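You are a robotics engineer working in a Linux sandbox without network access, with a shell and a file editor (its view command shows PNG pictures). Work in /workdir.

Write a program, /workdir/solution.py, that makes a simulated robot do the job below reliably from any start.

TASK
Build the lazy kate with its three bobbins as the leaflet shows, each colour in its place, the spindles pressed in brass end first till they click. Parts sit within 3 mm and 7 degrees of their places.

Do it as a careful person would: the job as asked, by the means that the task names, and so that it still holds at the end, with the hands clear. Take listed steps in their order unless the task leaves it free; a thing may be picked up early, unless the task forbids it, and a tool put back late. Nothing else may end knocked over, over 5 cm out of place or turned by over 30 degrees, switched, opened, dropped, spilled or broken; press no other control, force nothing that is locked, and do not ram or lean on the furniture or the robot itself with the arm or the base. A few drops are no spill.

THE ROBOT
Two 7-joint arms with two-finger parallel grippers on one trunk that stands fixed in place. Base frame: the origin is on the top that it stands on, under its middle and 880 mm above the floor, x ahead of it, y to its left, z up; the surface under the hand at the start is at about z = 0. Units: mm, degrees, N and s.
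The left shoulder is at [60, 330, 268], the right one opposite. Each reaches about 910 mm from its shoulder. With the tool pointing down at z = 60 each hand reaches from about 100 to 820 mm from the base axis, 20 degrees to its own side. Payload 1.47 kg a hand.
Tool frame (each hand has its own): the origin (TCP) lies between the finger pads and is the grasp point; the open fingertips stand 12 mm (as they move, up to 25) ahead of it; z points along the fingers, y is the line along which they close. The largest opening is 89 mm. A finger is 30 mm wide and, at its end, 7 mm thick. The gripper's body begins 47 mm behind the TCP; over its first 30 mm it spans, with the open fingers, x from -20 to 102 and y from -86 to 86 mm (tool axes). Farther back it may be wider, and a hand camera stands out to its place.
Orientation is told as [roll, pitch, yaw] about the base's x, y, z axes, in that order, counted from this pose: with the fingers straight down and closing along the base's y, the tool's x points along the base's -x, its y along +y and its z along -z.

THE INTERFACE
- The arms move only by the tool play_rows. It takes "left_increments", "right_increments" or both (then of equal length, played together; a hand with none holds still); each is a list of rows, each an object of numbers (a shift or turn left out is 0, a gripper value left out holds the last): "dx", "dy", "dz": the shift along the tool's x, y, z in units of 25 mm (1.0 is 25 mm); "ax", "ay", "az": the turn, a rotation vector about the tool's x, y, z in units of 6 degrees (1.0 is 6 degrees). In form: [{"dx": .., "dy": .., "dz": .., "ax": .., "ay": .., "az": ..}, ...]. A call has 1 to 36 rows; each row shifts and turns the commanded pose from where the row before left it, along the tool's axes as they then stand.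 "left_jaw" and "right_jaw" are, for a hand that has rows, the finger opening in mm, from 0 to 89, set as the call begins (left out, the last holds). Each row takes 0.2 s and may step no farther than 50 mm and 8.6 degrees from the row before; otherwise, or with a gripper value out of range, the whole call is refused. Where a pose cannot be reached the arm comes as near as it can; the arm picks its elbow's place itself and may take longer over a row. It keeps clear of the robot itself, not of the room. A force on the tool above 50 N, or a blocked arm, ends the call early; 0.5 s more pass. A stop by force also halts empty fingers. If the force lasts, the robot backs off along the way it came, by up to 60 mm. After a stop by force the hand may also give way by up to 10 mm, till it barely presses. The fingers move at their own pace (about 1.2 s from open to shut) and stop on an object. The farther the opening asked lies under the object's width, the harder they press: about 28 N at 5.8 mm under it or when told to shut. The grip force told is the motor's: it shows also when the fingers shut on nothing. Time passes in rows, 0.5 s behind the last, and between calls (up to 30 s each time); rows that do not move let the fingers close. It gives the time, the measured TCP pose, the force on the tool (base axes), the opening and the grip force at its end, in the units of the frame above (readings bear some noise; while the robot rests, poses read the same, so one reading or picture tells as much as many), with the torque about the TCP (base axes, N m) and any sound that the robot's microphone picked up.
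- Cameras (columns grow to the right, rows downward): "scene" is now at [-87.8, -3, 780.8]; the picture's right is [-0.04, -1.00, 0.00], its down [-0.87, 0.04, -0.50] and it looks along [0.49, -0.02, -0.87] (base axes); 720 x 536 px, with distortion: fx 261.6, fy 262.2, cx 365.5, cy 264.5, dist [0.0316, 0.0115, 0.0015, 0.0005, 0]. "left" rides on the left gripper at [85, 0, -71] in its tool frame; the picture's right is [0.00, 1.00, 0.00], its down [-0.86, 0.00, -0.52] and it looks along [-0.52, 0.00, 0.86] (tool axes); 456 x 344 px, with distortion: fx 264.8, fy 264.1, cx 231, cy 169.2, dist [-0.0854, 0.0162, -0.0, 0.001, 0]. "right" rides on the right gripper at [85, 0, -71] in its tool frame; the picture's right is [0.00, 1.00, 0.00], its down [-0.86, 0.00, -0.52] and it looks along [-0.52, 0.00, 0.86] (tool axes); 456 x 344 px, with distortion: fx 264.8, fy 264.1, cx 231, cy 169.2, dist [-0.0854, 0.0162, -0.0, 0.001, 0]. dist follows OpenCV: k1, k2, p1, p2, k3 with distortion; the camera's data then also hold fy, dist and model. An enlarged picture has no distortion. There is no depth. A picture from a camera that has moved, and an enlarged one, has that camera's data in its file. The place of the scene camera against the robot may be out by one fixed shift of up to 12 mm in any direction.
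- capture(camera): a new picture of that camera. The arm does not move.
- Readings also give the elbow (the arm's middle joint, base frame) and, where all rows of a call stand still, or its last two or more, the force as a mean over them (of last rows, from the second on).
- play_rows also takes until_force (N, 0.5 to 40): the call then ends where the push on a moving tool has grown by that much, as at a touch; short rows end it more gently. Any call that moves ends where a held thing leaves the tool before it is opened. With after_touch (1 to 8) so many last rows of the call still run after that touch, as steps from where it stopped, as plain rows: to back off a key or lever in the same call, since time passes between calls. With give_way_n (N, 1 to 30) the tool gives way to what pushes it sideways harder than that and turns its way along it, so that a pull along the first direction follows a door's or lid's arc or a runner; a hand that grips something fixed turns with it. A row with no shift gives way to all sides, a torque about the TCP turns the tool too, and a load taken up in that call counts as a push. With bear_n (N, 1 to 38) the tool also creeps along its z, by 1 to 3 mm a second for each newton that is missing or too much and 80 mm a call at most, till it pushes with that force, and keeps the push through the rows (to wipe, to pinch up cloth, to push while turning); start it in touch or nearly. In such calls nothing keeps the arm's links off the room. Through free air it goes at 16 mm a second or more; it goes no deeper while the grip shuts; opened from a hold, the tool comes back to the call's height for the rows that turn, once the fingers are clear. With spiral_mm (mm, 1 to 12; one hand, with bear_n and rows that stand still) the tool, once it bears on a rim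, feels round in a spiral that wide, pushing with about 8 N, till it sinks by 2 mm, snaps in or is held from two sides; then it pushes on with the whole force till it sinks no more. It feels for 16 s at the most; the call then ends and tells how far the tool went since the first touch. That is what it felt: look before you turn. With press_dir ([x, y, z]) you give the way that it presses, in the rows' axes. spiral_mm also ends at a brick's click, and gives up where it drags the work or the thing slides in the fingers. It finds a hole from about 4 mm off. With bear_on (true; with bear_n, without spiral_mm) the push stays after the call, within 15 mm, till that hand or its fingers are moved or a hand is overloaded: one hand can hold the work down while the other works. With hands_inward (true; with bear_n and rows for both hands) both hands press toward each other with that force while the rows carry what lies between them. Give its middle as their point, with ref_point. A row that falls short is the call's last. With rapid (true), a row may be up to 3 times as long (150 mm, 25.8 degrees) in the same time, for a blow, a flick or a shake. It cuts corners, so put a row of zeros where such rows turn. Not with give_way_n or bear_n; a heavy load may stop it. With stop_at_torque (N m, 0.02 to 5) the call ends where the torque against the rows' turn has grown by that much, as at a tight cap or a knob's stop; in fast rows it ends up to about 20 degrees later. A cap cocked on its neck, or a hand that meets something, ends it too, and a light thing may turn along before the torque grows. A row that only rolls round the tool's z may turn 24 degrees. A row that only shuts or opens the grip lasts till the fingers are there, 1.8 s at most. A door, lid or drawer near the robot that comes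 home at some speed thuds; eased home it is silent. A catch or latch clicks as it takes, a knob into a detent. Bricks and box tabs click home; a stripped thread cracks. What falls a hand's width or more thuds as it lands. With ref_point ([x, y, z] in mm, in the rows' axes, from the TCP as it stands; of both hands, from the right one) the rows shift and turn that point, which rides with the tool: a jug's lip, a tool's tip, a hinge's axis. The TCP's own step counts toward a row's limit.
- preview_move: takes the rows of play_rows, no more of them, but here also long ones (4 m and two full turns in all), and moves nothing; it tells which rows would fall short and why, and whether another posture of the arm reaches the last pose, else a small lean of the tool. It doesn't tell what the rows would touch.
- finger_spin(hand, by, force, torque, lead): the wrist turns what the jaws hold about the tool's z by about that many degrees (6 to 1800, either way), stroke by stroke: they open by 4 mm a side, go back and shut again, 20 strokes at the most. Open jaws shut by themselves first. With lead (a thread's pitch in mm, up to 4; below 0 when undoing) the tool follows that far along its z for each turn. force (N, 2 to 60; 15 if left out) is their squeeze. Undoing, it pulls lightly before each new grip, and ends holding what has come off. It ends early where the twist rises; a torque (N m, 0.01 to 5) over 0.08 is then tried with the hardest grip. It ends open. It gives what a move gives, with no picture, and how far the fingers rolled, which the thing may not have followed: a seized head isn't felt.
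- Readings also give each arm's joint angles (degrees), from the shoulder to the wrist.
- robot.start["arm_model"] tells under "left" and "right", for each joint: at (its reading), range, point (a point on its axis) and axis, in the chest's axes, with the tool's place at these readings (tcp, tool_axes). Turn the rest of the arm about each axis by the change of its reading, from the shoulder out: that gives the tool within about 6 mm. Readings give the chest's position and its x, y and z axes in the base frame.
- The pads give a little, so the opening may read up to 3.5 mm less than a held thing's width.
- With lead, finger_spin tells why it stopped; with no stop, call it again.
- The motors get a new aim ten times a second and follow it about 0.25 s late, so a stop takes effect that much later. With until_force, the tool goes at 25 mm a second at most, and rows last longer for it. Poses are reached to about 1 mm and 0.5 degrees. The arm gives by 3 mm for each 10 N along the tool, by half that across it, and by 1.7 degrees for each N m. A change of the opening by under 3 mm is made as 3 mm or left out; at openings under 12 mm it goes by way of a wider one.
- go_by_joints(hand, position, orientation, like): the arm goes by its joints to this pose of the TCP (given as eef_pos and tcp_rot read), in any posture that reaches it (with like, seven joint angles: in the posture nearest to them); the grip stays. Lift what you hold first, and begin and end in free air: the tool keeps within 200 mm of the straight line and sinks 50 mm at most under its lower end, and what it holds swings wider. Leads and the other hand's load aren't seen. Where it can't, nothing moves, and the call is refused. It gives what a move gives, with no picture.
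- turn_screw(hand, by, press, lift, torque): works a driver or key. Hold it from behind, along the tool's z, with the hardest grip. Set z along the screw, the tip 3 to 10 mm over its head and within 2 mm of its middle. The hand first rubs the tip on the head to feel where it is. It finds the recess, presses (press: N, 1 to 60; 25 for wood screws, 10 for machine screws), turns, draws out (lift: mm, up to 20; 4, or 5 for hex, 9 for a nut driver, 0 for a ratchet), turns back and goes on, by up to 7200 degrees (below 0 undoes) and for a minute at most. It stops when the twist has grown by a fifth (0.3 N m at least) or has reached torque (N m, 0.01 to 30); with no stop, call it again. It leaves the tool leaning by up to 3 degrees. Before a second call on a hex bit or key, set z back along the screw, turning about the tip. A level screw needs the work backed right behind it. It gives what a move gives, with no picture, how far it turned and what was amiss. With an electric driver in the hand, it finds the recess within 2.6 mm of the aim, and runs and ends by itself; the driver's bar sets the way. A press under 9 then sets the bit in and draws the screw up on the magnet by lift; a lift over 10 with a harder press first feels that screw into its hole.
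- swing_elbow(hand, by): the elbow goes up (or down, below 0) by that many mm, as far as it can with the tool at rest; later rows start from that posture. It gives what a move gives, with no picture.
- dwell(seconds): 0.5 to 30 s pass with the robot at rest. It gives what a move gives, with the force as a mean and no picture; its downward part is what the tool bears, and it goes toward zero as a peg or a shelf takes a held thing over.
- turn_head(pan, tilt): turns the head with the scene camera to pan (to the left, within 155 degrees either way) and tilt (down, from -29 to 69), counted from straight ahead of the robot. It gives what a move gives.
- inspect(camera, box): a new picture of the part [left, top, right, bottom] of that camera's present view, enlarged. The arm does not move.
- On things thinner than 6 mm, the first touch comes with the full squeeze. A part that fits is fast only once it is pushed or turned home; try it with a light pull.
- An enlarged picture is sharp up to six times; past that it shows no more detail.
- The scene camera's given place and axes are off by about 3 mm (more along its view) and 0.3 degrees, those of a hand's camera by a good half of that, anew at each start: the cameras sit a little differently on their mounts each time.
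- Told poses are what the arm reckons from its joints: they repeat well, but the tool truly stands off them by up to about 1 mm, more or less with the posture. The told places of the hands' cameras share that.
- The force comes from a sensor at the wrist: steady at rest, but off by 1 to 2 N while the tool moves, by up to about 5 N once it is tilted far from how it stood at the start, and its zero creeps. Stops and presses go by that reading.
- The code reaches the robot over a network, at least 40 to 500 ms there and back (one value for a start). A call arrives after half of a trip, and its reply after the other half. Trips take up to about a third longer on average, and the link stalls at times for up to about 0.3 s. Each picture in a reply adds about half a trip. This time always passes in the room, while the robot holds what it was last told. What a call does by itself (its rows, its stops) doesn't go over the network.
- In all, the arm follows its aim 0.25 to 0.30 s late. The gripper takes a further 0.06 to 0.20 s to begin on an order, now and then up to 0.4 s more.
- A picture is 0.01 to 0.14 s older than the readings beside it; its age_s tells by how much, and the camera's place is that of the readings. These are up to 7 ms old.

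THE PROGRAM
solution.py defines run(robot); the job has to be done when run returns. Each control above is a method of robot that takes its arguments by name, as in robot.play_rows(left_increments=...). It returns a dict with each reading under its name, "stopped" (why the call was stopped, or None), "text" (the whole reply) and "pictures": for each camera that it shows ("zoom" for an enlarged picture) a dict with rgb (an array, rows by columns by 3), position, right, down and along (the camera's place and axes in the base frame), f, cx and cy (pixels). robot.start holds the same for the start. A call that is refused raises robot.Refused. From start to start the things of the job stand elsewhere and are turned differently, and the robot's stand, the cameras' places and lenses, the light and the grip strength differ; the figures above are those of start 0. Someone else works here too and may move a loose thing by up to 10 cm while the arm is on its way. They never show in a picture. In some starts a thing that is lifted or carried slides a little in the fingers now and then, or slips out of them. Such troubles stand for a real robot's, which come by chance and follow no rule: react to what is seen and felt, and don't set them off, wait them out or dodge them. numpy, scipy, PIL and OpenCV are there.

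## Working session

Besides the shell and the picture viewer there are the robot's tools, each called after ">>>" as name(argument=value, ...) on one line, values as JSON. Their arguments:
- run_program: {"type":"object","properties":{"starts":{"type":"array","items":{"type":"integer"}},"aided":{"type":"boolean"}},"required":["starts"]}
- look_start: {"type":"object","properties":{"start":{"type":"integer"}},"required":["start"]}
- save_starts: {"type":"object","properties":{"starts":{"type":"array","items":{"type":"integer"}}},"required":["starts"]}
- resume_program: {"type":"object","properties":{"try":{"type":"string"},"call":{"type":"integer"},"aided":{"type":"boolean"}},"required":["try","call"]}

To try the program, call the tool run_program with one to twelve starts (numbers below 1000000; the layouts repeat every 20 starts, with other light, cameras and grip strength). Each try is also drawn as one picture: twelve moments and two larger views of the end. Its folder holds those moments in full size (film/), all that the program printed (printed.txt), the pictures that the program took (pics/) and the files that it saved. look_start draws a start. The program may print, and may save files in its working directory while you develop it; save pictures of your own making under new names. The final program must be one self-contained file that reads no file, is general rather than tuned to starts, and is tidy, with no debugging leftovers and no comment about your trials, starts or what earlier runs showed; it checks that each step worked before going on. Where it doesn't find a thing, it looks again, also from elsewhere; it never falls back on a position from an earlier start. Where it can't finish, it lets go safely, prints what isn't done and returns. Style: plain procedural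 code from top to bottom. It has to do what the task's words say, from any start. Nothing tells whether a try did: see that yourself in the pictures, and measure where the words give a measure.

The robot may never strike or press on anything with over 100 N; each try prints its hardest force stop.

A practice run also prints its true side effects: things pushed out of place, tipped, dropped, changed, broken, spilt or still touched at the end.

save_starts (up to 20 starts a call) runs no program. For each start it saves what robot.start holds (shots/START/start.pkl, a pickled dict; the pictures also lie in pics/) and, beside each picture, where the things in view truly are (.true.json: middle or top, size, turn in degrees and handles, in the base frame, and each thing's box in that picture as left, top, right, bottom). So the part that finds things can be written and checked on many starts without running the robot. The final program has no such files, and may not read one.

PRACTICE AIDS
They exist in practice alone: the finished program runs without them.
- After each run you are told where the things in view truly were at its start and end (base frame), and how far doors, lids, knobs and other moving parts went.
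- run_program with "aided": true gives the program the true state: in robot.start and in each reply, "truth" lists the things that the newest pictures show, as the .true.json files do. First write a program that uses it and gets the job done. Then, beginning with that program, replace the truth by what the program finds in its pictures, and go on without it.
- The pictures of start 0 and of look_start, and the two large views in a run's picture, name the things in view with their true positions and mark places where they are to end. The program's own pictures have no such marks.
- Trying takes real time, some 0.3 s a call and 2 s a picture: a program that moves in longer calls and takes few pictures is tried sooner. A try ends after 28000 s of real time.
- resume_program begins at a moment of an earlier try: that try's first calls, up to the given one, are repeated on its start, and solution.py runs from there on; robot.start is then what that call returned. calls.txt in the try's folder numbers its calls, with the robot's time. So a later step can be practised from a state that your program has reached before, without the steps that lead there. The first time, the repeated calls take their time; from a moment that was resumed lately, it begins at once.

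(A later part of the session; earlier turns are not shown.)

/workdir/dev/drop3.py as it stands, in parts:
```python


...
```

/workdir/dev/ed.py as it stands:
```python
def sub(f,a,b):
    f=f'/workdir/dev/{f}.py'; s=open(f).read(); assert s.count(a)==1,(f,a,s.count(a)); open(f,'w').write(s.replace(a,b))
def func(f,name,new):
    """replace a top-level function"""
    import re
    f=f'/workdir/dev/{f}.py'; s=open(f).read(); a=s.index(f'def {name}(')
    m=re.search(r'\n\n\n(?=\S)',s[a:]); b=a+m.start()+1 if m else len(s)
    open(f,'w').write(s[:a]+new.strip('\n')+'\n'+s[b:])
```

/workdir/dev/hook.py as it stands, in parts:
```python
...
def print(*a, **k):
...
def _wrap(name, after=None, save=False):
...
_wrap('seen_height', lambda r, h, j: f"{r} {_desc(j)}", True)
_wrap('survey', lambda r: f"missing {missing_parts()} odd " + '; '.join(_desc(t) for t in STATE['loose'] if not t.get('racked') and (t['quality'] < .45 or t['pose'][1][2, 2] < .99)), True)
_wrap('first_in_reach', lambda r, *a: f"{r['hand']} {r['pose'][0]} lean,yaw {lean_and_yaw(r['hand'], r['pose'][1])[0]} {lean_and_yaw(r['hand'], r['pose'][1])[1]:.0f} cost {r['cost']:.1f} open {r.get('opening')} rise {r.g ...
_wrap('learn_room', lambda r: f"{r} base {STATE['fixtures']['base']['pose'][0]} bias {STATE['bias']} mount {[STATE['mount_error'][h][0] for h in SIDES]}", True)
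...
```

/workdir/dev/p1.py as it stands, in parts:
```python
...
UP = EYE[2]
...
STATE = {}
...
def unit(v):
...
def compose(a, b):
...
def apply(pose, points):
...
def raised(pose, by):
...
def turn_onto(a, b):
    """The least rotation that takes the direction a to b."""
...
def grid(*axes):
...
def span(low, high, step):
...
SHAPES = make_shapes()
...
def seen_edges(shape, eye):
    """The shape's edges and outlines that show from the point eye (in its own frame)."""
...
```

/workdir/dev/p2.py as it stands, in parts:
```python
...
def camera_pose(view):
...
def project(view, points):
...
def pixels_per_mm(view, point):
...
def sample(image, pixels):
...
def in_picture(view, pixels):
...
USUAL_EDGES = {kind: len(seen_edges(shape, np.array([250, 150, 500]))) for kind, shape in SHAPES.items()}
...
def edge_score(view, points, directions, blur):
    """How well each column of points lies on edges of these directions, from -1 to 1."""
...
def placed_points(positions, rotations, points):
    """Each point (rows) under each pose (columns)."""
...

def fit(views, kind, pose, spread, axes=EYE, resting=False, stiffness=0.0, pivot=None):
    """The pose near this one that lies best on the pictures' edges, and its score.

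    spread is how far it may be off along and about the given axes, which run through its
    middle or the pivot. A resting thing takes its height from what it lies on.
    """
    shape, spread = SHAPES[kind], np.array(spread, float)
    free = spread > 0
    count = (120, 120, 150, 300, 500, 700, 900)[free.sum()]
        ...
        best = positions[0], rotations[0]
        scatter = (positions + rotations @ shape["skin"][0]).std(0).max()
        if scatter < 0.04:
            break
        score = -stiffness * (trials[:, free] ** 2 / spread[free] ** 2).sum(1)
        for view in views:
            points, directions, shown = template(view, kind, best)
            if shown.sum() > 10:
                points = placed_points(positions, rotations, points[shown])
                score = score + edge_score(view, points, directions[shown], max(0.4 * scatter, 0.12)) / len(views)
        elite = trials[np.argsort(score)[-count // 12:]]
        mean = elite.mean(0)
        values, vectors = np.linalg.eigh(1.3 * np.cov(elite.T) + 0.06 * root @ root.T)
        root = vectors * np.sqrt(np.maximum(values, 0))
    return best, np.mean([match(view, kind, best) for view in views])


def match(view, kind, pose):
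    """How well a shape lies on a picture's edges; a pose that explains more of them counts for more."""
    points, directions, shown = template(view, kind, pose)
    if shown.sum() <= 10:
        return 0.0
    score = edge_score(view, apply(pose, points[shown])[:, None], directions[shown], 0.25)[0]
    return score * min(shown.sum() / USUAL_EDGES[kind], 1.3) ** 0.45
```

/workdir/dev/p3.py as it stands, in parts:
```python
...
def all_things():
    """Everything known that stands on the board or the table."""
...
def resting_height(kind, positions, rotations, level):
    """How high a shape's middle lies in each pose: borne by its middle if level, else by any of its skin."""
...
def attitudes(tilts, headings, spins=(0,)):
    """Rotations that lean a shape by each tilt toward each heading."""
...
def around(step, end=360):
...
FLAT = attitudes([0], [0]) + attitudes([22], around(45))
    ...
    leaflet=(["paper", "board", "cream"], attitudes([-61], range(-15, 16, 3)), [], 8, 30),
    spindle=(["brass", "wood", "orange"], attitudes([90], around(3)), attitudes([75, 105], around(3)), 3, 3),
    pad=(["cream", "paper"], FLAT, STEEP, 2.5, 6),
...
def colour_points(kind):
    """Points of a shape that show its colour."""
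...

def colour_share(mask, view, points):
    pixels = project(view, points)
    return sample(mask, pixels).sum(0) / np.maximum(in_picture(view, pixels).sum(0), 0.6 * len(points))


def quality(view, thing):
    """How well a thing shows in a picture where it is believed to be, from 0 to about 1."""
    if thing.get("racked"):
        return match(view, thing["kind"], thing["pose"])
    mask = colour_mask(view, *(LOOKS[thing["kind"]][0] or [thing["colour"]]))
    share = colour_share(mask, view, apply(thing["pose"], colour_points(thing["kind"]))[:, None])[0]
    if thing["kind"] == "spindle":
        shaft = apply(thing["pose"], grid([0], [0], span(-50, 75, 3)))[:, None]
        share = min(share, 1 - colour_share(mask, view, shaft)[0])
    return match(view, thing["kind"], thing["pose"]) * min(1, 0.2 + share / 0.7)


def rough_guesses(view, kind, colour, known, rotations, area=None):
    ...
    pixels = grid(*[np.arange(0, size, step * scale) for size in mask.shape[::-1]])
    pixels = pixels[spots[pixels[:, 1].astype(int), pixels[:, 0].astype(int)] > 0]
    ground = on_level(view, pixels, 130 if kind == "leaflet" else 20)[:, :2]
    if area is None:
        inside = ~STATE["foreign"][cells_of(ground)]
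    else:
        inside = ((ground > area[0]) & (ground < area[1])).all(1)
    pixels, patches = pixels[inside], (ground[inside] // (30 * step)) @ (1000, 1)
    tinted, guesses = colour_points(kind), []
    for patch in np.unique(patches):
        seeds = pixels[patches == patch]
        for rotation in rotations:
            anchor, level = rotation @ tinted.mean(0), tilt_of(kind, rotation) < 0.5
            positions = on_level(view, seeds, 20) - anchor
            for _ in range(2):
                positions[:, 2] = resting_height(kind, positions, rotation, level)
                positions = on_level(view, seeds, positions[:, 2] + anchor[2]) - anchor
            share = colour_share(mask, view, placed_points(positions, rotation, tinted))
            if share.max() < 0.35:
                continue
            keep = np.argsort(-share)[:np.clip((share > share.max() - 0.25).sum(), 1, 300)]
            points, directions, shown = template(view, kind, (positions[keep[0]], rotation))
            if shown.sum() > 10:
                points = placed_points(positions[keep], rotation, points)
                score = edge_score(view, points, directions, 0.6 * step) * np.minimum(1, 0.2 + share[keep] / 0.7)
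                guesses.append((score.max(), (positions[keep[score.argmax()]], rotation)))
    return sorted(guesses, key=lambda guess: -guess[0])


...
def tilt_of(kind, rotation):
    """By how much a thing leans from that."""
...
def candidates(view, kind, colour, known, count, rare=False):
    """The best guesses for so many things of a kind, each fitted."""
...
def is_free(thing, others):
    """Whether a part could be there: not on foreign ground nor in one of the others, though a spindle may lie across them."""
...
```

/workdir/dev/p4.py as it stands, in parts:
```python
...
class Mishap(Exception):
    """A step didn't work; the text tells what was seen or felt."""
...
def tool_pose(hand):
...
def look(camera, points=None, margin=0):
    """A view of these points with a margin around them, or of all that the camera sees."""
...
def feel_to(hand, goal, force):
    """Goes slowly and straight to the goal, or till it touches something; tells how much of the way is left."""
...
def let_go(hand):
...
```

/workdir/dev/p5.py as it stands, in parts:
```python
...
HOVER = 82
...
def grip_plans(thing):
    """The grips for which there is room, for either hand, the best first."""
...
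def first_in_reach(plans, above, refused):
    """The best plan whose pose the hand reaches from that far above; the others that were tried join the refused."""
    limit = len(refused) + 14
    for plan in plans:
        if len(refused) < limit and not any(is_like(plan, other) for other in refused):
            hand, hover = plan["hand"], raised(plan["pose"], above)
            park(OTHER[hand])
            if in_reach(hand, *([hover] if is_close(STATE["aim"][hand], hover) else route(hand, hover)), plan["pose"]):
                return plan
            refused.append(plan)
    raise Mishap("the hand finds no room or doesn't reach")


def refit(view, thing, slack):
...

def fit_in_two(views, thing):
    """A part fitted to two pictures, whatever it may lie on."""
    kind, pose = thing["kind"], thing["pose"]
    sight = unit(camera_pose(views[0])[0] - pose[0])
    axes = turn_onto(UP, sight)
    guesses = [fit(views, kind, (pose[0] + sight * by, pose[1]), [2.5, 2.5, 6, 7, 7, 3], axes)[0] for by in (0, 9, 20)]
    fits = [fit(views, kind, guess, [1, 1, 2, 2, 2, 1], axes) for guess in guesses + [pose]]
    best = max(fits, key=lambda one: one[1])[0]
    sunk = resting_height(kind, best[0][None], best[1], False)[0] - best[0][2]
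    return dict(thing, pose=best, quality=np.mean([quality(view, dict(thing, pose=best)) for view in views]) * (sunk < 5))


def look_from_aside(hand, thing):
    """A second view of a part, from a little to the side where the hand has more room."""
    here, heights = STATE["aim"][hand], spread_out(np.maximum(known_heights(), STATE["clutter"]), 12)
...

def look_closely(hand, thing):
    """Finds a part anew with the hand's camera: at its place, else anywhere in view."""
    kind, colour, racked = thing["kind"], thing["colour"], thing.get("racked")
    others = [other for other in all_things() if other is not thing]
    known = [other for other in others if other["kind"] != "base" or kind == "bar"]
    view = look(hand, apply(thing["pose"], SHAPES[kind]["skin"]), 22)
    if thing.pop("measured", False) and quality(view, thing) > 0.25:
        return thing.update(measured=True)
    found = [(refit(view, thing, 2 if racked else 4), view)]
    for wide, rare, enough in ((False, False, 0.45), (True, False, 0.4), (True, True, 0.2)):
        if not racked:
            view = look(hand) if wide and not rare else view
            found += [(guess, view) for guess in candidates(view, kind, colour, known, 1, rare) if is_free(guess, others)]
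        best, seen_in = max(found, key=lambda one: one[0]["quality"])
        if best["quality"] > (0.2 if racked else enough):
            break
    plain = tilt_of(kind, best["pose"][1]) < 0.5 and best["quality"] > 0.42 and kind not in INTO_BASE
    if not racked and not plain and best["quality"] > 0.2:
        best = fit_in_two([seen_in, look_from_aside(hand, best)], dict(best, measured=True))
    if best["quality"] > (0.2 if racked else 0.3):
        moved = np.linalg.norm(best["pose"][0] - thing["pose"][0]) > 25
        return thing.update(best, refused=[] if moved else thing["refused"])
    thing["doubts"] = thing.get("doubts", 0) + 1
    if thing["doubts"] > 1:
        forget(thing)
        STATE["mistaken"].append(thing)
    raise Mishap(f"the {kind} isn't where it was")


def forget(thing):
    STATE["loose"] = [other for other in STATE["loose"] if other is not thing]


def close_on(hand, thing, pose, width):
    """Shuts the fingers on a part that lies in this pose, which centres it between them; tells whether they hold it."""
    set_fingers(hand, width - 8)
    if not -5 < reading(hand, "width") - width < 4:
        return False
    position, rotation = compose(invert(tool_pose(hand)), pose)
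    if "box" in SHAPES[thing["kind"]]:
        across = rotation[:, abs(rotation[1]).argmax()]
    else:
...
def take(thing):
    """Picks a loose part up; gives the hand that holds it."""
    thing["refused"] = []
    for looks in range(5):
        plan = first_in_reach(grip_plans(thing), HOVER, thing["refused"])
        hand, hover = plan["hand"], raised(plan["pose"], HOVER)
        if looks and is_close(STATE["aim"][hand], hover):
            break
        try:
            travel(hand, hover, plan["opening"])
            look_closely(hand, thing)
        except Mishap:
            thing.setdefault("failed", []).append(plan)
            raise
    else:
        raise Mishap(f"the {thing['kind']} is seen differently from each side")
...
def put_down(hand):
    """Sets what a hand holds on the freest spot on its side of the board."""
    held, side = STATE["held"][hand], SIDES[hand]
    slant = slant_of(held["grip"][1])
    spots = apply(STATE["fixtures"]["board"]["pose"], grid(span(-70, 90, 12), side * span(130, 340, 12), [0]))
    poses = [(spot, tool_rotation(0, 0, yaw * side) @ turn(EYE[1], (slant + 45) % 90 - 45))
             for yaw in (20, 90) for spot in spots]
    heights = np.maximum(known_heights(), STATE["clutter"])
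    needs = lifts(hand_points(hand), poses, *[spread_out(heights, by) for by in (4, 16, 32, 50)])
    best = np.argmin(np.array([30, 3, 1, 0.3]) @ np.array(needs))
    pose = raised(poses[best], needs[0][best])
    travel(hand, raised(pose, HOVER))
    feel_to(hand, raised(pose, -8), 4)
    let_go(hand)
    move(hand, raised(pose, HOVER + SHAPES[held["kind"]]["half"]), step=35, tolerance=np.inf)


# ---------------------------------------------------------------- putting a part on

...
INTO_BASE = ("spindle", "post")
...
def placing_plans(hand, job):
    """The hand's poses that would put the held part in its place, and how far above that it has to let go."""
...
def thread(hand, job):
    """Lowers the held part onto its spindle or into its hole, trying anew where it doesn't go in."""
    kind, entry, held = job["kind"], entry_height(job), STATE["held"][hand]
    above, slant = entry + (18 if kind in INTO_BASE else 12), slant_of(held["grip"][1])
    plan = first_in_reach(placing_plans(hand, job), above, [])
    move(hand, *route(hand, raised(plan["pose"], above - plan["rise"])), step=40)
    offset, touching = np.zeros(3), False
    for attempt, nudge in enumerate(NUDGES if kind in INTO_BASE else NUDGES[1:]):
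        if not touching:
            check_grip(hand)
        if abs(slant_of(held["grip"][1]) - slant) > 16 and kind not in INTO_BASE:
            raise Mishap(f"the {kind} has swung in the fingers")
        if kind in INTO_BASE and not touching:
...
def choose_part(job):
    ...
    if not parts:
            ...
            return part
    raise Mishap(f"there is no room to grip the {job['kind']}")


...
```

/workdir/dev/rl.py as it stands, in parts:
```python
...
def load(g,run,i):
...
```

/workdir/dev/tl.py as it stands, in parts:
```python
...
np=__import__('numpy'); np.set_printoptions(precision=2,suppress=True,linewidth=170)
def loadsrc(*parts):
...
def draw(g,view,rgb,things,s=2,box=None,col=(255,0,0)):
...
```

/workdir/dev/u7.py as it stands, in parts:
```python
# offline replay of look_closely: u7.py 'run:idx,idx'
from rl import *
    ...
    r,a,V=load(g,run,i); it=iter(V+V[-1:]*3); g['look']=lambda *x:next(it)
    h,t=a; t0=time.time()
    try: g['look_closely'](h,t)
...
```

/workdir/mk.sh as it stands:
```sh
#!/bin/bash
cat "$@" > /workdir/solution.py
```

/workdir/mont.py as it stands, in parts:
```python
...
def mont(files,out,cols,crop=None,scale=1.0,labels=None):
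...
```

View /workdir/m1.png

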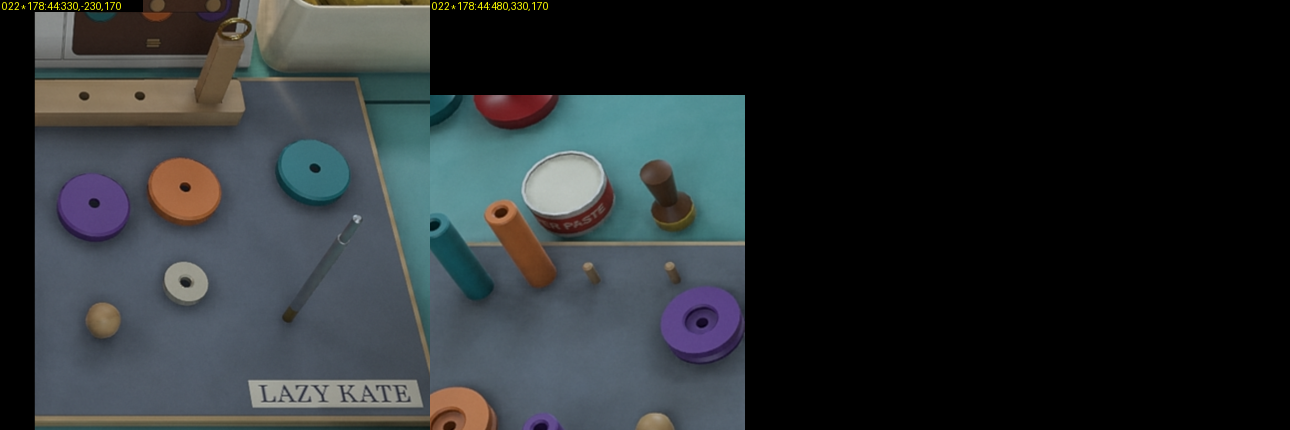

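```bash
cd /workdir/dev && cat ../runs/02*/log.txt | grep -E '^look_closely.*: (spindle|post) .* tilt [0-3]\.' | sed -E 's/.*: (spindle|post).*q=([0-9.]+).*/\1 \2/' | sort | uniq -c | awk '{printf "%s %s x%s; ", $2,$3,$1}'; python3 - <<'E'
from ed import *
func('p3','colour_share','''
def colour_share(view, kind, mask, positions, rotation):
    """How much of a shape shows its colour in each position; a spindle's brass has to stand out from its shaft."""
    pixels = project(view, placed_points(positions, rotation, colour_points(kind)))
    share = sample(mask, pixels).sum(0) / np.maximum(in_picture(view, pixels).sum(0), 0.6 * len(pixels))
    if kind != "spindle":
        return share
    axis = project(view, placed_points(positions, rotation, grid([0], [0], span(-75, 70, 4))))
    yellow = sample(view["colour"], axis) @ (-0.5, -1, 0)
    return np.clip((yellow[:4].mean(0) - yellow[6:].mean(0) - 0.08) / 0.25, 0, share)
''')
sub('p3','''    share = colour_share(mask, view, apply(thing["pose"], colour_points(thing["kind"]))[:, None])[0]
    if thing["kind"] == "spindle":
        shaft = apply(thing["pose"], grid([0], [0], span(-50, 75, 3)))[:, None]
        share = min(share, 1 - colour_share(mask, view, shaft)[0])
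''','''    share = colour_share(view, thing["kind"], mask, thing["pose"][0][None], thing["pose"][1])[0]
''')
sub('p3','colour_share(mask, view, placed_points(positions, rotation, tinted))','colour_share(view, kind, mask, positions, rotation)')
sub('p3','''    tinted, guesses = colour_points(kind), []
''','''    middle, guesses = colour_points(kind).mean(0), []
''')
sub('p3','rotation @ tinted.mean(0),','rotation @ middle,')
sub('p3','''spindle=(["brass", "wood", "orange"], attitudes([90], around(3)), attitudes([75, 105], around(3)), 3, 3),''',
'''spindle=(["brass", "wood", "orange", "walnut"], FLAT[:1] + attitudes([90], around(3)),
             attitudes([75, 105], around(3)), 3, 3),''')
func('p5','fit_in_two','''
def fit_in_two(views, thing):
    """A part fitted to two pictures: as it seemed to rest or, if that fits clearly better, on whatever it may lie."""
    kind, pose = thing["kind"], thing["pose"]
    sight = unit(camera_pose(views[0])[0] - pose[0])
    axes = turn_onto(UP, sight)
    guesses = [fit(views, kind, (pose[0] + sight * by, pose[1]), [2.5, 2.5, 6, 7, 7, 3], axes)[0] for by in (0, 9, 20)]
    free = [fit(views, kind, guess, [1, 1, 2, 2, 2, 1], axes)[0] for guess in guesses + [pose]]
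    poses = [fit(views, kind, pose, [1, 1, 0, 0, 0, 1])[0]]
    poses += [one for one in free if resting_height(kind, one[0][None], one[1], False)[0] < one[0][2] + 5]
    scores = [np.mean([quality(view, dict(thing, pose=one)) for view in views]) for one in poses]
    scores[0] += 0.04
    return dict(thing, pose=poses[np.argmax(scores)], quality=max(scores))
''')
func('p5','look_closely','''
def look_closely(hand, thing):
    """Finds a part anew with the hand's camera: at its place, else anywhere in view."""
    kind, colour = thing["kind"], thing["colour"]
    others = [other for other in all_things() if other is not thing]
    known = [other for other in others if other["kind"] not in ("base", "rack") or kind in ("bar", "knob", "post")]
    view = look(hand, apply(thing["pose"], SHAPES[kind]["skin"]), 22)
    if thing.pop("measured", False) and quality(view, thing) > 0.25:
        return thing.update(measured=True)
    found = [(refit(view, thing, 2 if thing.get("racked") else 4), view)]
    if thing.get("racked") and found[0][0]["quality"] > 0.3:
        return thing.update(found[0][0])
    for wide, rare, enough in ((False, False, 0.45), (True, False, 0.4), (True, True, 0.2)):
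        view = look(hand) if wide and not rare else view
        found += [(guess, view) for guess in candidates(view, kind, colour, known, 1, rare) if is_free(guess, others)]
        best, seen_in = max(found, key=lambda one: one[0]["quality"])
        if best["quality"] > enough:
            break
    plain = tilt_of(kind, best["pose"][1]) < 0.5 and best["quality"] > 0.42 and kind not in INTO_BASE
    if not plain and best["quality"] > 0.2:
        best = fit_in_two([seen_in, look_from_aside(hand, best)], dict(best, measured=True))
    if best["quality"] < 0.3:
        raise doubt(thing, f"the {kind} isn't where it was")
    moved = np.linalg.norm(best["pose"][0] - thing["pose"][0]) > 25
    thing.update(best, racked=best.get("racked", False), refused=[] if moved else thing["refused"])
''')
sub('p5','''def forget(thing):
    STATE["loose"] = [other for other in STATE["loose"] if other is not thing]
''','''def forget(thing):
    STATE["loose"] = [other for other in STATE["loose"] if other is not thing]


def doubt(thing, why):
    """The mishap of not getting at a part. After a second one it counts as something else, and the part is sought anew."""
    thing["doubts"] = thing.get("doubts", 0) + 1
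    if thing["doubts"] > 1:
        forget(thing)
        STATE["mistaken"].append(thing)
    return Mishap(why)
''')
sub('p5','''            refused.append(plan)
    raise Mishap("the hand finds no room or doesn't reach")
''','''            refused.append(plan)
    return None
''')
sub('p5','''        plan = first_in_reach(grip_plans(thing), HOVER, thing["refused"])
''','''        plan = first_in_reach(grip_plans(thing), HOVER, thing["refused"])
        if not plan:
            raise doubt(thing, f"no hand finds room at the {thing['kind']} and reaches it")
''')
sub('p5','''    plan = first_in_reach(placing_plans(hand, job), above, [])
''','''    plan = first_in_reach(placing_plans(hand, job), above, [])
    if not plan:
        raise Mishap(f"the {hand} hand doesn't reach the {kind}'s place")
''')
sub('p5','''    raise Mishap(f"there is no room to grip the {job['kind']}")''','''    raise doubt(parts[0], f"there is no room to grip the {job['kind']}")''')
sub('p5','''    feel_to(hand, raised(pose, -8), 4)
    let_go(hand)
''','''    feel_to(hand, raised(pose, -8), 4)
    rest = compose(tool_pose(hand), held["grip"])
    STATE["loose"].append(dict(kind=held["kind"], colour=held["colour"], pose=rest,
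                               racked=held["kind"] in INTO_BASE and rest[1][2, 2] > 0.9))
    let_go(hand)
''')
sub('hook','''_wrap('first_in_reach', lambda r, *a: f"''','''_wrap('first_in_reach', lambda r, *a: r and f"''')
sub('hook',"t['quality'] < .45","t.get('quality', 0) < .45")
E
sed -i "s/h,t=a; t0=time.time()/h,t=a; t0=time.time(); t.setdefault('refused',[]); g['look_from_aside']=lambda *x:V[-1]/" u7.py
python3 u15.py '021*161:12' '021*162:9' '021*163:4' '021*164:8' '021*165:4,12' '022*171:4' '022*178:4,13,44' '022*179:4,14,18' 2>&1 | cut -c1-200
```

```text
post 0.36 x1; post 0.37 x1; post 0.38 x1; post 0.39 x1; post 0.40 x1; post 0.42 x1; spindle 0.26 x1; spindle 0.41 x2; spindle 0.43 x2; spindle 0.44 x3; spindle 0.45 x1; spindle 0.46 x3; spindle 0.47 x6; spindle 0.48 x6; spindle 0.49 x3; spindle 0.50 x5; spindle 0.51 x5; spindle 0.52 x5; spindle 0.53 x1; spindle 0.54 x1; spindle 0.55 x1; 161 12 13s [] spindle [373 -75  16] t90/0 q0.34 e99
162 9 14s [] spindle [ 403 -247   32] t90/0 q0.33 e99
163 4 14s [] spindle [255  77  16] t90/0 q0.31 e99
164 8 7s [] spindle [230  33  42] t90/0 q0.52 e99
165 4 15s [] spindle [ 355 -129   16] t90/0 q0.33 e99
165 12 7s [] spindle [227  35  42] t90/0 q0.47 e99
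171 4 31s [('spindle', None)] 
178 4 14s [] spindle [353  10  16] t90/0 q0.39 e99
178 13 7s [] spindle [291  53  42] t90/0 q0.48 e99
178 44 13s [] spindle [ 252 -274   90] t0/0 q0.45 e99
179 4 11s [] spindle [ 397 -113   16] t90/0 q0.35 e99
179 14 1s [] 
179 18 23s [('spindle', None)] 
```

```bash
cd /workdir/dev && python3 - <<'E'
from rl import *
g=loadsrc('p1','p2','p3','p4','p5'); globals().update(g)
run=glob.glob('/workdir/runs/022*171')[0]; ims=[]
r,a,V=load(g,run,4)
known=STATE['built']+STATE['loose']+[STATE['fixtures'][n] for n in('leaflet','rack')]
for v in V[:2]:
    C=candidates(v,'spindle',None,known,1)
    for c in C: print(c['pose'][0].round(),c['pose'][1][:,2].round(2),round(c['quality'],2),round(match(v,'spindle',c['pose']),2),is_free(c,all_things()))
    ims.append(draw(g,v,v['rgb'],C[:1],s=3,box=500) if C else v['rgb'][:500,:500])
v=V[1]; P=np.array([250,130,16.]); c=project(v,P[None])[0].astype(int)
import cv2
E=np.hypot(v['edges'][0][...,0],v['edges'][0][...,1])
ims.append(cv2.resize(np.uint8(np.dstack([E*255]*3).clip(0,255))[c[1]-110:c[1]+110,max(c[0]-110,0):c[0]+110],(500,500)))
mont(ims,'/workdir/m1.png',3)
E
```

```text
[580. 439.   4.] [-0.1  -0.99  0.  ] 0.2 0.2 True
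[580. 568.   4.] [-0.15  0.99  0.  ] 0.16 0.2 False
[580. 439.   4.] [-0.1  -0.99  0.  ] 0.2 0.2 True
[585. 438.   4.] [-0.02 -1.    0.  ] 0.16 0.16 True
[587. 573.   4.] [0. 1. 0.] 0.17 0.2 False
[576. 567.   4.] [-0.22  0.98  0.  ] 0.17 0.19 False
[249. 144.  16.] [-0.76  0.65  0.  ] 0.07 0.35 True
[249. 144.  16.] [-0.76  0.65  0.  ] 0.07 0.35 True
[249. 144.  16.] [-0.76  0.65  0.  ] 0.07 0.35 True
[282. 125.  16.] [ 0.59 -0.81  0.  ] 0.2 0.2 True
[282. 125.  16.] [ 0.59 -0.81  0.  ] 0.2 0.2 True
[282. 125.  16.] [ 0.58 -0.81  0.  ] 0.2 0.2 True
```

View /workdir/m1.png

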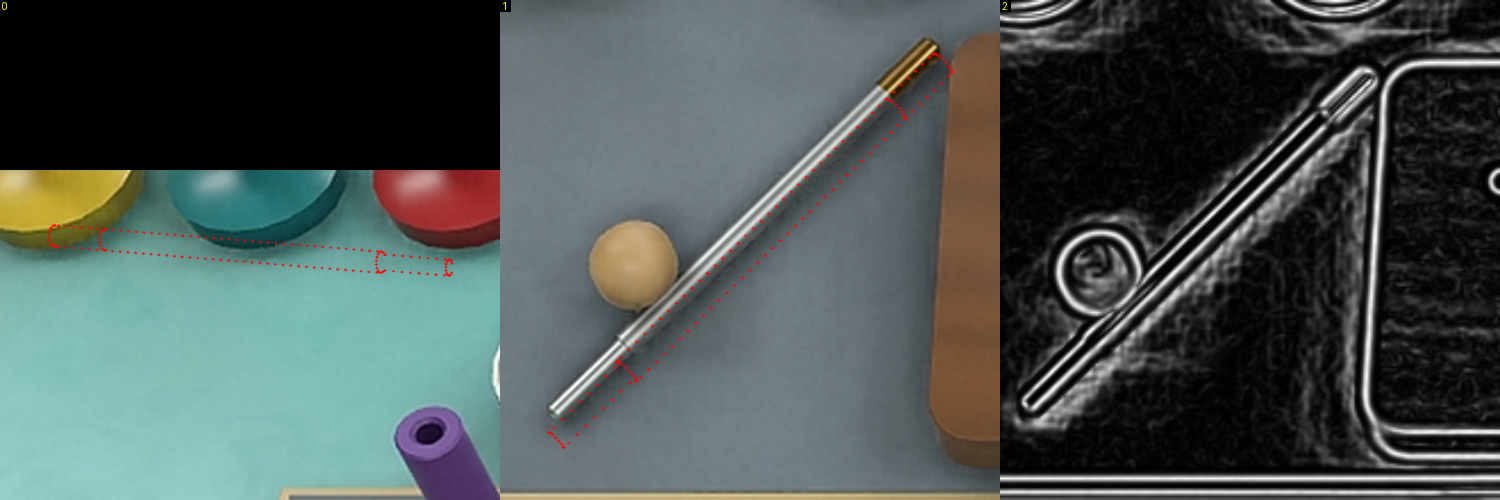

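```bash
cd /workdir/dev && cat > u18.py <<'E'
from rl import *
import cv2
g=loadsrc('p1','p2','p3','p4','p5'); globals().update(g)
EX=[('021*161',12,(373,-75,16),(-.71,.71)),('021*162',12,(356,-190,16),None),('021*163',4,(255,77,16),(-.88,.48)),('021*164',8,(230,33,42),(-.44,.9)),('021*165',4,(355,-129,16),None),('021*165',29,(368,-498,4),(-.33,-.94)),('022*171',4,(254,148,16),(-.76,.65)),('022*178',4,(353,10,16),None),('022*179',4,(397,-113,16),None),
('021*161',20,(371,-76,16),None),('021*162',13,(359,-192,16),None),('021*163',17,(258,79,16),None),('021*165',5,(358,-132,16),None),('021*165',30,(364,-497,4),None),('022*178',5,(355,9,16),None),('022*178',14,(293,53,42),(-.82,.57)),('022*178',16,(293,53,42),(-.82,.57)),('022*179',5,(391,-110,25),None)]
W=[[(4,-78,50),(3,50,76.5)],[(2.6,-78,50),(2,50,76.5)],[(3.6,-78,50),(2,-78,50),(2.7,50,76.5),(1.5,50,76.5)]]
ims=[]
for pat,i,P,d in EX:
    run=glob.glob('/workdir/runs/'+pat)[0]; r,a,V=load(g,run,i); P=np.array(P,float)
    if d is None:
        t=min([t for t in r['after'][2] if t['kind']=='spindle'],key=lambda t:np.linalg.norm(t['pose'][0]-P)); R=t['pose'][1]
    else: R=attitudes([90],[np.degrees(np.arctan2(d[1],d[0]))])[0]
    v=V[0] if r['name']!='survey' else min(V,key=lambda v:np.linalg.norm(project(v,P[None])[0]-(360,268)))
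    out=[]
    for w in W:
        SHAPES['spindle']['walls']=w; USUAL_EDGES['spindle']=len(seen_edges(SHAPES['spindle'],np.array([250,150,500])))*1.3
        side=np.cross(UP,R[:,2]); F=[fit([v],'spindle',(P+side*s,R),[2.1,2.1,0,0,0,1.6]) for s in(-3,0,3)]
        out.append(' '.join(f"{(f[0][0]-P)@side:+.1f}/{f[1]:.2f}" for f in F))
    ims.append(draw(g,v,v['rgb'],[dict(kind='spindle',pose=F[1][0])],s=2,box=300))
    print(run[-3:],f'{i:2d}',r['name'][:4],' | '.join(out))
E
python3 u18.py
```

```text
161 12 surv -0.1/0.30 -0.1/0.30 -0.1/0.30 | -3.4/0.16 -3.4/0.16 +1.2/0.16 | -3.4/0.16 -3.4/0.16 +1.2/0.16
162 12 surv +0.5/0.40 +0.5/0.40 +0.5/0.41 | -0.2/0.12 -0.2/0.12 -0.2/0.12 | -0.2/0.12 -0.2/0.12 -0.2/0.12
163  4 surv -0.3/0.28 -0.2/0.28 +1.2/0.09 | -9.7/0.15 -9.8/0.15 +0.4/0.09 | -9.7/0.15 -9.8/0.15 +0.4/0.09
164  8 surv -0.4/0.46 -0.4/0.46 -0.4/0.45 | -2.2/0.07 -14.2/0.15 -2.2/0.07 | -2.2/0.07 -14.2/0.15 -2.2/0.07
165  4 surv +0.3/0.29 +0.4/0.29 +5.9/0.29 | +1.1/0.12 +1.1/0.12 +1.1/0.12 | +1.1/0.12 +1.1/0.12 +1.1/0.12
165 29 surv -4.3/0.35 -4.3/0.35 +0.2/0.31 | -2.1/0.08 -2.1/0.08 +1.2/0.03 | -2.1/0.08 -2.1/0.08 +1.2/0.03
171  4 surv -2.2/0.27 +6.4/0.31 +6.4/0.31 | -9.1/0.11 -9.1/0.11 +2.1/0.06 | -9.1/0.11 -9.1/0.11 +2.1/0.06
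178  4 surv +0.2/0.35 +0.2/0.35 +0.2/0.35 | -2.9/0.09 +4.7/0.10 +4.7/0.10 | -2.9/0.09 +4.7/0.10 +4.7/0.10
179  4 surv -0.5/0.31 -0.5/0.31 -0.5/0.31 | -8.4/0.04 -2.0/0.03 -13.5/0.06 | -8.4/0.04 -2.0/0.03 -13.5/0.06
161 20 look -0.1/0.35 -0.1/0.35 -0.1/0.35 | -5.1/0.20 -5.1/0.20 +2.9/0.18 | -5.1/0.20 -5.1/0.20 +2.9/0.18
162 13 look +0.5/0.31 +0.8/0.34 +0.8/0.34 | -2.2/0.17 -2.2/0.17 -2.2/0.17 | -2.2/0.17 -2.2/0.17 -2.2/0.17
163 17 look +0.0/0.43 +0.0/0.43 +0.0/0.43 | +4.4/0.15 +4.4/0.15 +4.4/0.16 | +4.4/0.15 +4.4/0.15 +4.4/0.16
165  5 look -0.3/0.43 -0.3/0.43 -0.3/0.43 | -0.2/0.19 -0.2/0.19 -0.1/0.19 | -0.2/0.19 -0.2/0.19 -0.1/0.19
165 30 look +0.1/0.47 +0.1/0.47 +0.1/0.47 | -3.5/0.14 -3.0/0.12 -3.5/0.14 | -3.5/0.14 -3.0/0.12 -3.5/0.14
178  5 look +0.4/0.43 +0.4/0.43 +0.4/0.43 | +2.5/0.21 +2.5/0.21 +2.5/0.21 | +2.5/0.21 +2.5/0.21 +2.5/0.21
178 14 look -0.1/0.36 -0.1/0.36 -0.1/0.36 | +0.4/0.12 -0.2/0.12 +7.7/0.14 | +0.4/0.12 -0.2/0.12 +7.7/0.14
178 16 look +1.0/0.30 +2.4/0.31 +2.4/0.31 | +1.0/0.16 +1.0/0.16 +1.0/0.16 | +1.0/0.16 +1.0/0.16 +1.0/0.16
179  5 look -1.1/0.36 -1.1/0.36 -1.1/0.36 | +0.2/0.11 +0.4/0.15 +4.7/0.08 | +0.2/0.11 +0.4/0.15 +4.7/0.08
```

```bash
cd /workdir/dev && python3 - <<'E'
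src=open('u18.py').read(); src=src[:src.index('    out=[]')]
src+='''    side=np.cross(UP,R[:,2]); sight=unit(camera_pose(v)[0]-P); side=unit(np.cross(sight,R[:,2]))
    pts=P+span(-50,45,3)[:,None,None]*R[:,2]+span(-8,8,1)[None,:,None]*side
    b=sample(v['colour'],project(v,pts))[...,2].mean(0); print(run[-3:],f'{i:2d}',r['name'][:4],' '.join(f'{x:+3.0f}' for x in 10*(b-(b[0]+b[-1])/2)))
'''
exec(src)
E
```

```text
161 12 surv  -0  -0  -1  -1  +1  +4  +5  +5  +6  +5  +2  -0  -2  -2  -1  -0  +0
162 12 surv  -1  -2  -4  -5  -5  -3  -0  +3  +5  +5  +5  +5  +3  +1  +0  +0  +1
163  4 surv  +1  +0  -0  +0  +3  +5  +5  +6  +7  +4  +0  -2  -2  -2  -2  -1  -1
164  8 surv  +2  +2  +2  +3  +6  +9  +9  +8  +9  +7  +4  +0  -3  -5  -4  -3  -2
165  4 surv  +1  +1  +0  -0  +2  +5  +6  +6  +6  +5  +1  -1  -3  -3  -3  -2  -1
165 29 surv  -2  -2  -2  -3  -3  -3  -2  -1  +1  +3  +5  +4  +2  +2  +2  +2  +2
171  4 surv  +1  +1  +1  -0  -0  +2  +4  +4  +5  +5  +2  -1  -3  -3  -3  -2  -1
178  4 surv  +2  +2  +1  +1  +3  +6  +6  +5  +4  +3  +1  -1  -3  -4  -3  -3  -2
179  4 surv  +0  -0  -1  +1  +4  +7  +6  +5  +6  +5  +2  +0  -0  -0  -0  -0  -0
161 20 look  -1  -2  -3  -4  -3  -2  -1  +0  +4  +7  +8  +5  +1  +1  +1  +1  +1
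162 13 look  -2  -2  -1  +1  +4  +6  +7  +7  +6  +2  -0  -1  -1  -0  +1  +1  +2
163 17 look  +1  +1  +0  -0  -1  -1  -1  +1  +3  +5  +8  +9  +5  +1  -1  -1  -1
165  5 look  +1  +0  -1  -2  -3  -2  -2  -1  +0  +3  +6  +5  +1  -1  -2  -1  -1
165 30 look  -1  -1  -1  -1  -1  -1  -0  +2  +4  +3  +2  +0  -0  -0  +0  +0  +1
178  5 look  +2  +1  +1  -0  -1  -1  +1  +4  +6  +6  +8  +9  +6  +0  -2  -2  -2
178 14 look  +1  +1  +0  +0  +0  +1  +3  +4  +6  +8  +9  +8  +4  +1  -0  -1  -1
178 16 look  +1  +0  +0  +0  +0  +1  +2  +4  +5  +7  +9  +8  +6  +3  +1  -0  -1
179  5 look  -1  -1  -1  -0  +2  +4  +8  +7  +8  +9  +7  +4  +1  +0  +0  +0  +1
```

```bash
cd /workdir/dev && python3 - <<'E'
from ed import *
sub('p2','''def fit(views, kind, pose, spread,''','''def spindle_marks(view, positions, rotations):
    """For each pose, how clearly a spindle's brass stands out from its shaft, and its shaft shines against its flanks."""
    axis = project(view, placed_points(positions, rotations, grid([0], [0], span(-75, 70, 4))))
    side = unit((axis[-1] - axis[0])[:, ::-1] * (1, -1)) * pixels_per_mm(view, positions[0])
    left, *middle, right = (sample(view["colour"], axis + side * by) for by in (-6.5, -2, 0, 2, 6.5))
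    middle = np.mean(middle, 0)
    yellow, shine = middle @ (-0.5, -1, 0), (middle - np.maximum(left, right))[6:, :, 2]
    return np.clip((yellow[:4].mean(0) - yellow[6:].mean(0) - 0.06) / 0.4, 0, 1), np.clip(shine / 0.35, 0, 1).mean(0)


def with_gloss(score, view, kind, positions, rotations):
    """Edge scores; for a lying spindle, whose edges are faint, they count along with its marks."""
    if kind != "spindle" or abs(np.reshape(rotations, (-1, 9))[0, 8]) > 0.5:
        return score
    brass, shine = spindle_marks(view, positions, rotations)
    return 0.5 * score + 0.45 * shine * (0.4 + 0.6 * brass)


def fit(views, kind, pose, spread,''')
sub('p2','''                points = placed_points(positions, rotations, points[shown])
                score = score + edge_score(view, points, directions[shown], max(0.4 * scatter, 0.12)) / len(views)
''','''                points = placed_points(positions, rotations, points[shown])
                on_edges = edge_score(view, points, directions[shown], max(0.4 * scatter, 0.12))
                score = score + with_gloss(on_edges, view, kind, positions, rotations) / len(views)
''')
sub('p2','''    score = edge_score(view, apply(pose, points[shown])[:, None], directions[shown], 0.25)[0]
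    return score * min(shown.sum() / USUAL_EDGES[kind], 1.3) ** 0.45''','''    score = edge_score(view, apply(pose, points[shown])[:, None], directions[shown], 0.25)
    return with_gloss(score * min(shown.sum() / USUAL_EDGES[kind], 1.3) ** 0.45, view, kind, pose[0][None], pose[1])[0]''')
func('p3','colour_share','''
def colour_share(view, kind, mask, positions, rotation):
    """How much of a shape shows its colour in each position."""
    pixels = project(view, placed_points(positions, rotation, colour_points(kind)))
    share = sample(mask, pixels).sum(0) / np.maximum(in_picture(view, pixels).sum(0), 0.6 * len(pixels))
    return np.minimum(share, 1.5 * spindle_marks(view, positions, rotation)[0]) if kind == "spindle" else share
''')
sub('p3','''                points = placed_points(positions[keep], rotation, points)
                score = edge_score(view, points, directions, 0.6 * step) * np.minimum(1, 0.2 + share[keep] / 0.7)
''','''                score = edge_score(view, placed_points(positions[keep], rotation, points), directions, 0.6 * step)
                score = with_gloss(score, view, kind, positions[keep], rotation) * np.minimum(1, 0.2 + share[keep] / 0.7)
''')
sub('p3','["brass", "wood", "orange", "walnut"]','["brass", "wood", "orange"]')
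s=open('u18.py').read(); a=s.index('W=[['); b=s.index('\n',a); open('u18.py','w').write(s[:a]+"W=[[(4,-78,50),(3,50,76.5)]]"+s[b:].replace("*1.3","")+"mont(ims,'/workdir/m1.png',6)\n")
E
python3 u18.py; python3 u15.py '021*161:12' '021*162:9' '021*163:4' '021*164:8' '021*165:4,12,29' '022*171:4' '022*178:4,13,44' '022*179:4,18' 2>&1 | cut -c1-200
```

```text
161 12 surv -0.1/0.52 -0.1/0.52 -0.1/0.52
162 12 surv +0.5/0.58 +0.5/0.58 +0.5/0.58
163  4 surv -0.4/0.58 -0.4/0.58 -0.4/0.58
164  8 surv -0.4/0.71 -0.4/0.71 -0.4/0.71
165  4 surv +0.3/0.47 +0.3/0.47 +0.3/0.47
165 29 surv +2.9/0.26 +2.9/0.26 +2.9/0.26
171  4 surv +0.5/0.48 +0.5/0.48 +0.5/0.48
178  4 surv -0.4/0.44 -0.4/0.44 -0.4/0.44
179  4 surv -0.5/0.62 -0.5/0.62 -0.5/0.62
161 20 look +0.2/0.52 +0.2/0.52 +0.2/0.52
162 13 look -3.1/0.59 -3.1/0.59 -3.1/0.59
163 17 look +0.5/0.62 +0.5/0.62 +0.5/0.62
165  5 look +0.9/0.54 +0.9/0.54 +0.9/0.54
165 30 look +0.1/0.39 +0.1/0.39 +0.2/0.39
178  5 look +0.4/0.67 +0.4/0.67 +0.4/0.67
178 14 look +0.0/0.61 +2.2/0.62 +2.2/0.62
178 16 look +1.1/0.61 +1.1/0.61 +1.1/0.61
179  5 look -1.0/0.61 -1.0/0.61 -1.0/0.61
161 12 4s [] spindle [374 -75  16] t90/0 q0.52 e99
162 9 5s [] spindle [ 401 -246   32] t90/0 q0.55 e99
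163 4 4s [] spindle [255  77  16] t90/0 q0.58 e99
164 8 4s [] spindle [230  33  42] t90/0 q0.71 e99
165 4 5s [] spindle [ 356 -131   16] t90/0 q0.47 e99
165 12 5s [] spindle [227  35  42] t90/0 q0.69 e99
165 29 18s [('spindle', None)] 
171 4 7s [] spindle [254 147  16] t90/0 q0.48 e99
178 4 8s [] spindle [353  11  16] t90/0 q0.44 e99
178 13 5s [] spindle [291  53  42] t90/0 q0.65 e99
178 44 8s [] spindle [ 252 -274   90] t0/0 q0.40 e99
179 4 4s [] spindle [ 399 -116   16] t90/0 q0.62 e99
179 18 12s [('spindle', None)] 
```

View /workdir/m1.png

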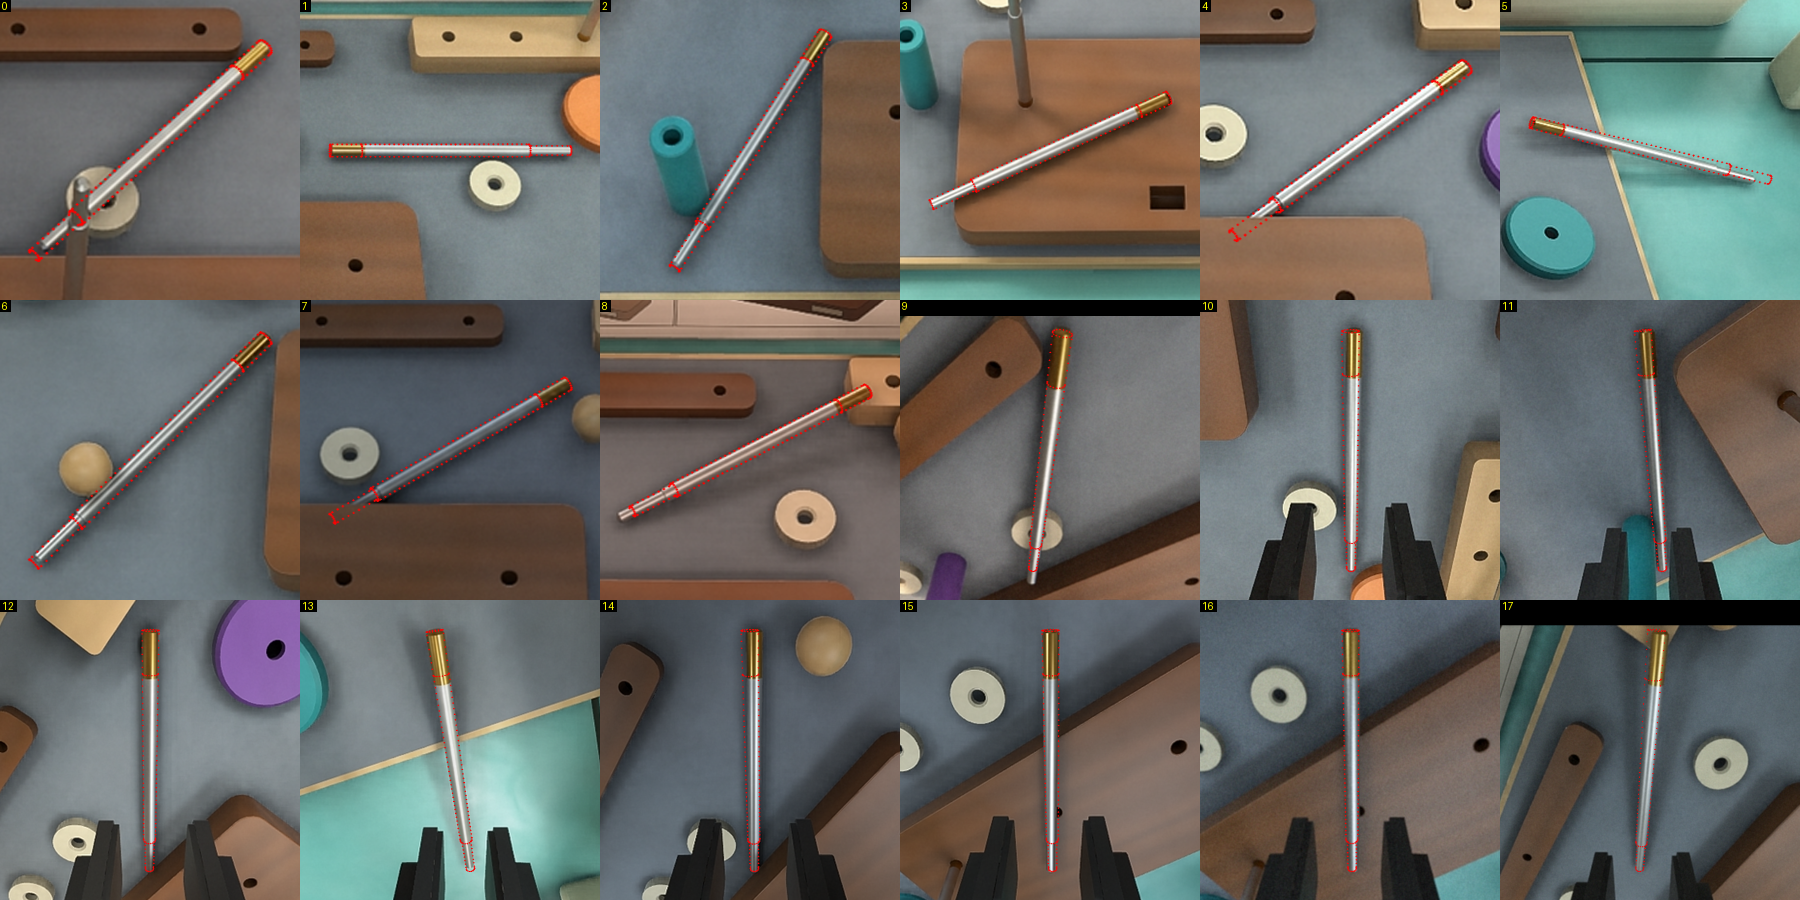

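```bash
cd /workdir/dev && python3 - <<'E'
from ed import *
sub('p2','return 0.5 * score + 0.45 * shine * (0.4 + 0.6 * brass)','return np.maximum(0.5 * score + 0.45 * shine * (0.4 + 0.6 * brass), score)')
E
python3 u15.py '021*165:29' '022*171:4'; python3 u7.py '022*178:5,14,16,35,37' '022*179:5,15,17' 2>&1 | tail; cd .. && ./mk.sh dev/p[1-5].py dev/hook.py dev/drop3.py && python3 -c "import solution"; rm -f log.txt
```

```text
165 29 10s [] spindle [ 368 -498    4] t90/0 q0.35 e99
171 4 7s [] spindle [254 147  16] t90/0 q0.48 e99
178 5 spindle [354.4   8.8  16. ] tilt 90 q 0.67 err [0. 0. 0.] None 1.7
178 14 spindle [292.4  50.9  42. ] tilt 90 q 0.63 err [0. 0. 0.] None 1.8
178 16 spindle [292.4  51.6  42. ] tilt 90 q 0.65 err [0. 0. 0.] None 1.8
178 35 spindle [287.   42.2  42. ] tilt 90 q 0.63 err [0. 0. 0.] None 1.9
178 37 spindle [287.   43.2  42. ] tilt 90 q 0.64 err [0. 0. 0.] None 1.8
179 5 spindle [ 391.8 -109.3   27.2] tilt 101 q 0.62 err [0. 0. 0.] None 1.8
179 15 spindle [ 424.  -225.9  111. ] tilt 1 q 0.5 err [0. 0. 0.] None 6.7
179 17 spindle [ 424.2 -225.6  111.2] tilt 1 q 0.55 err [0. 0. 0.] None 2.3
```

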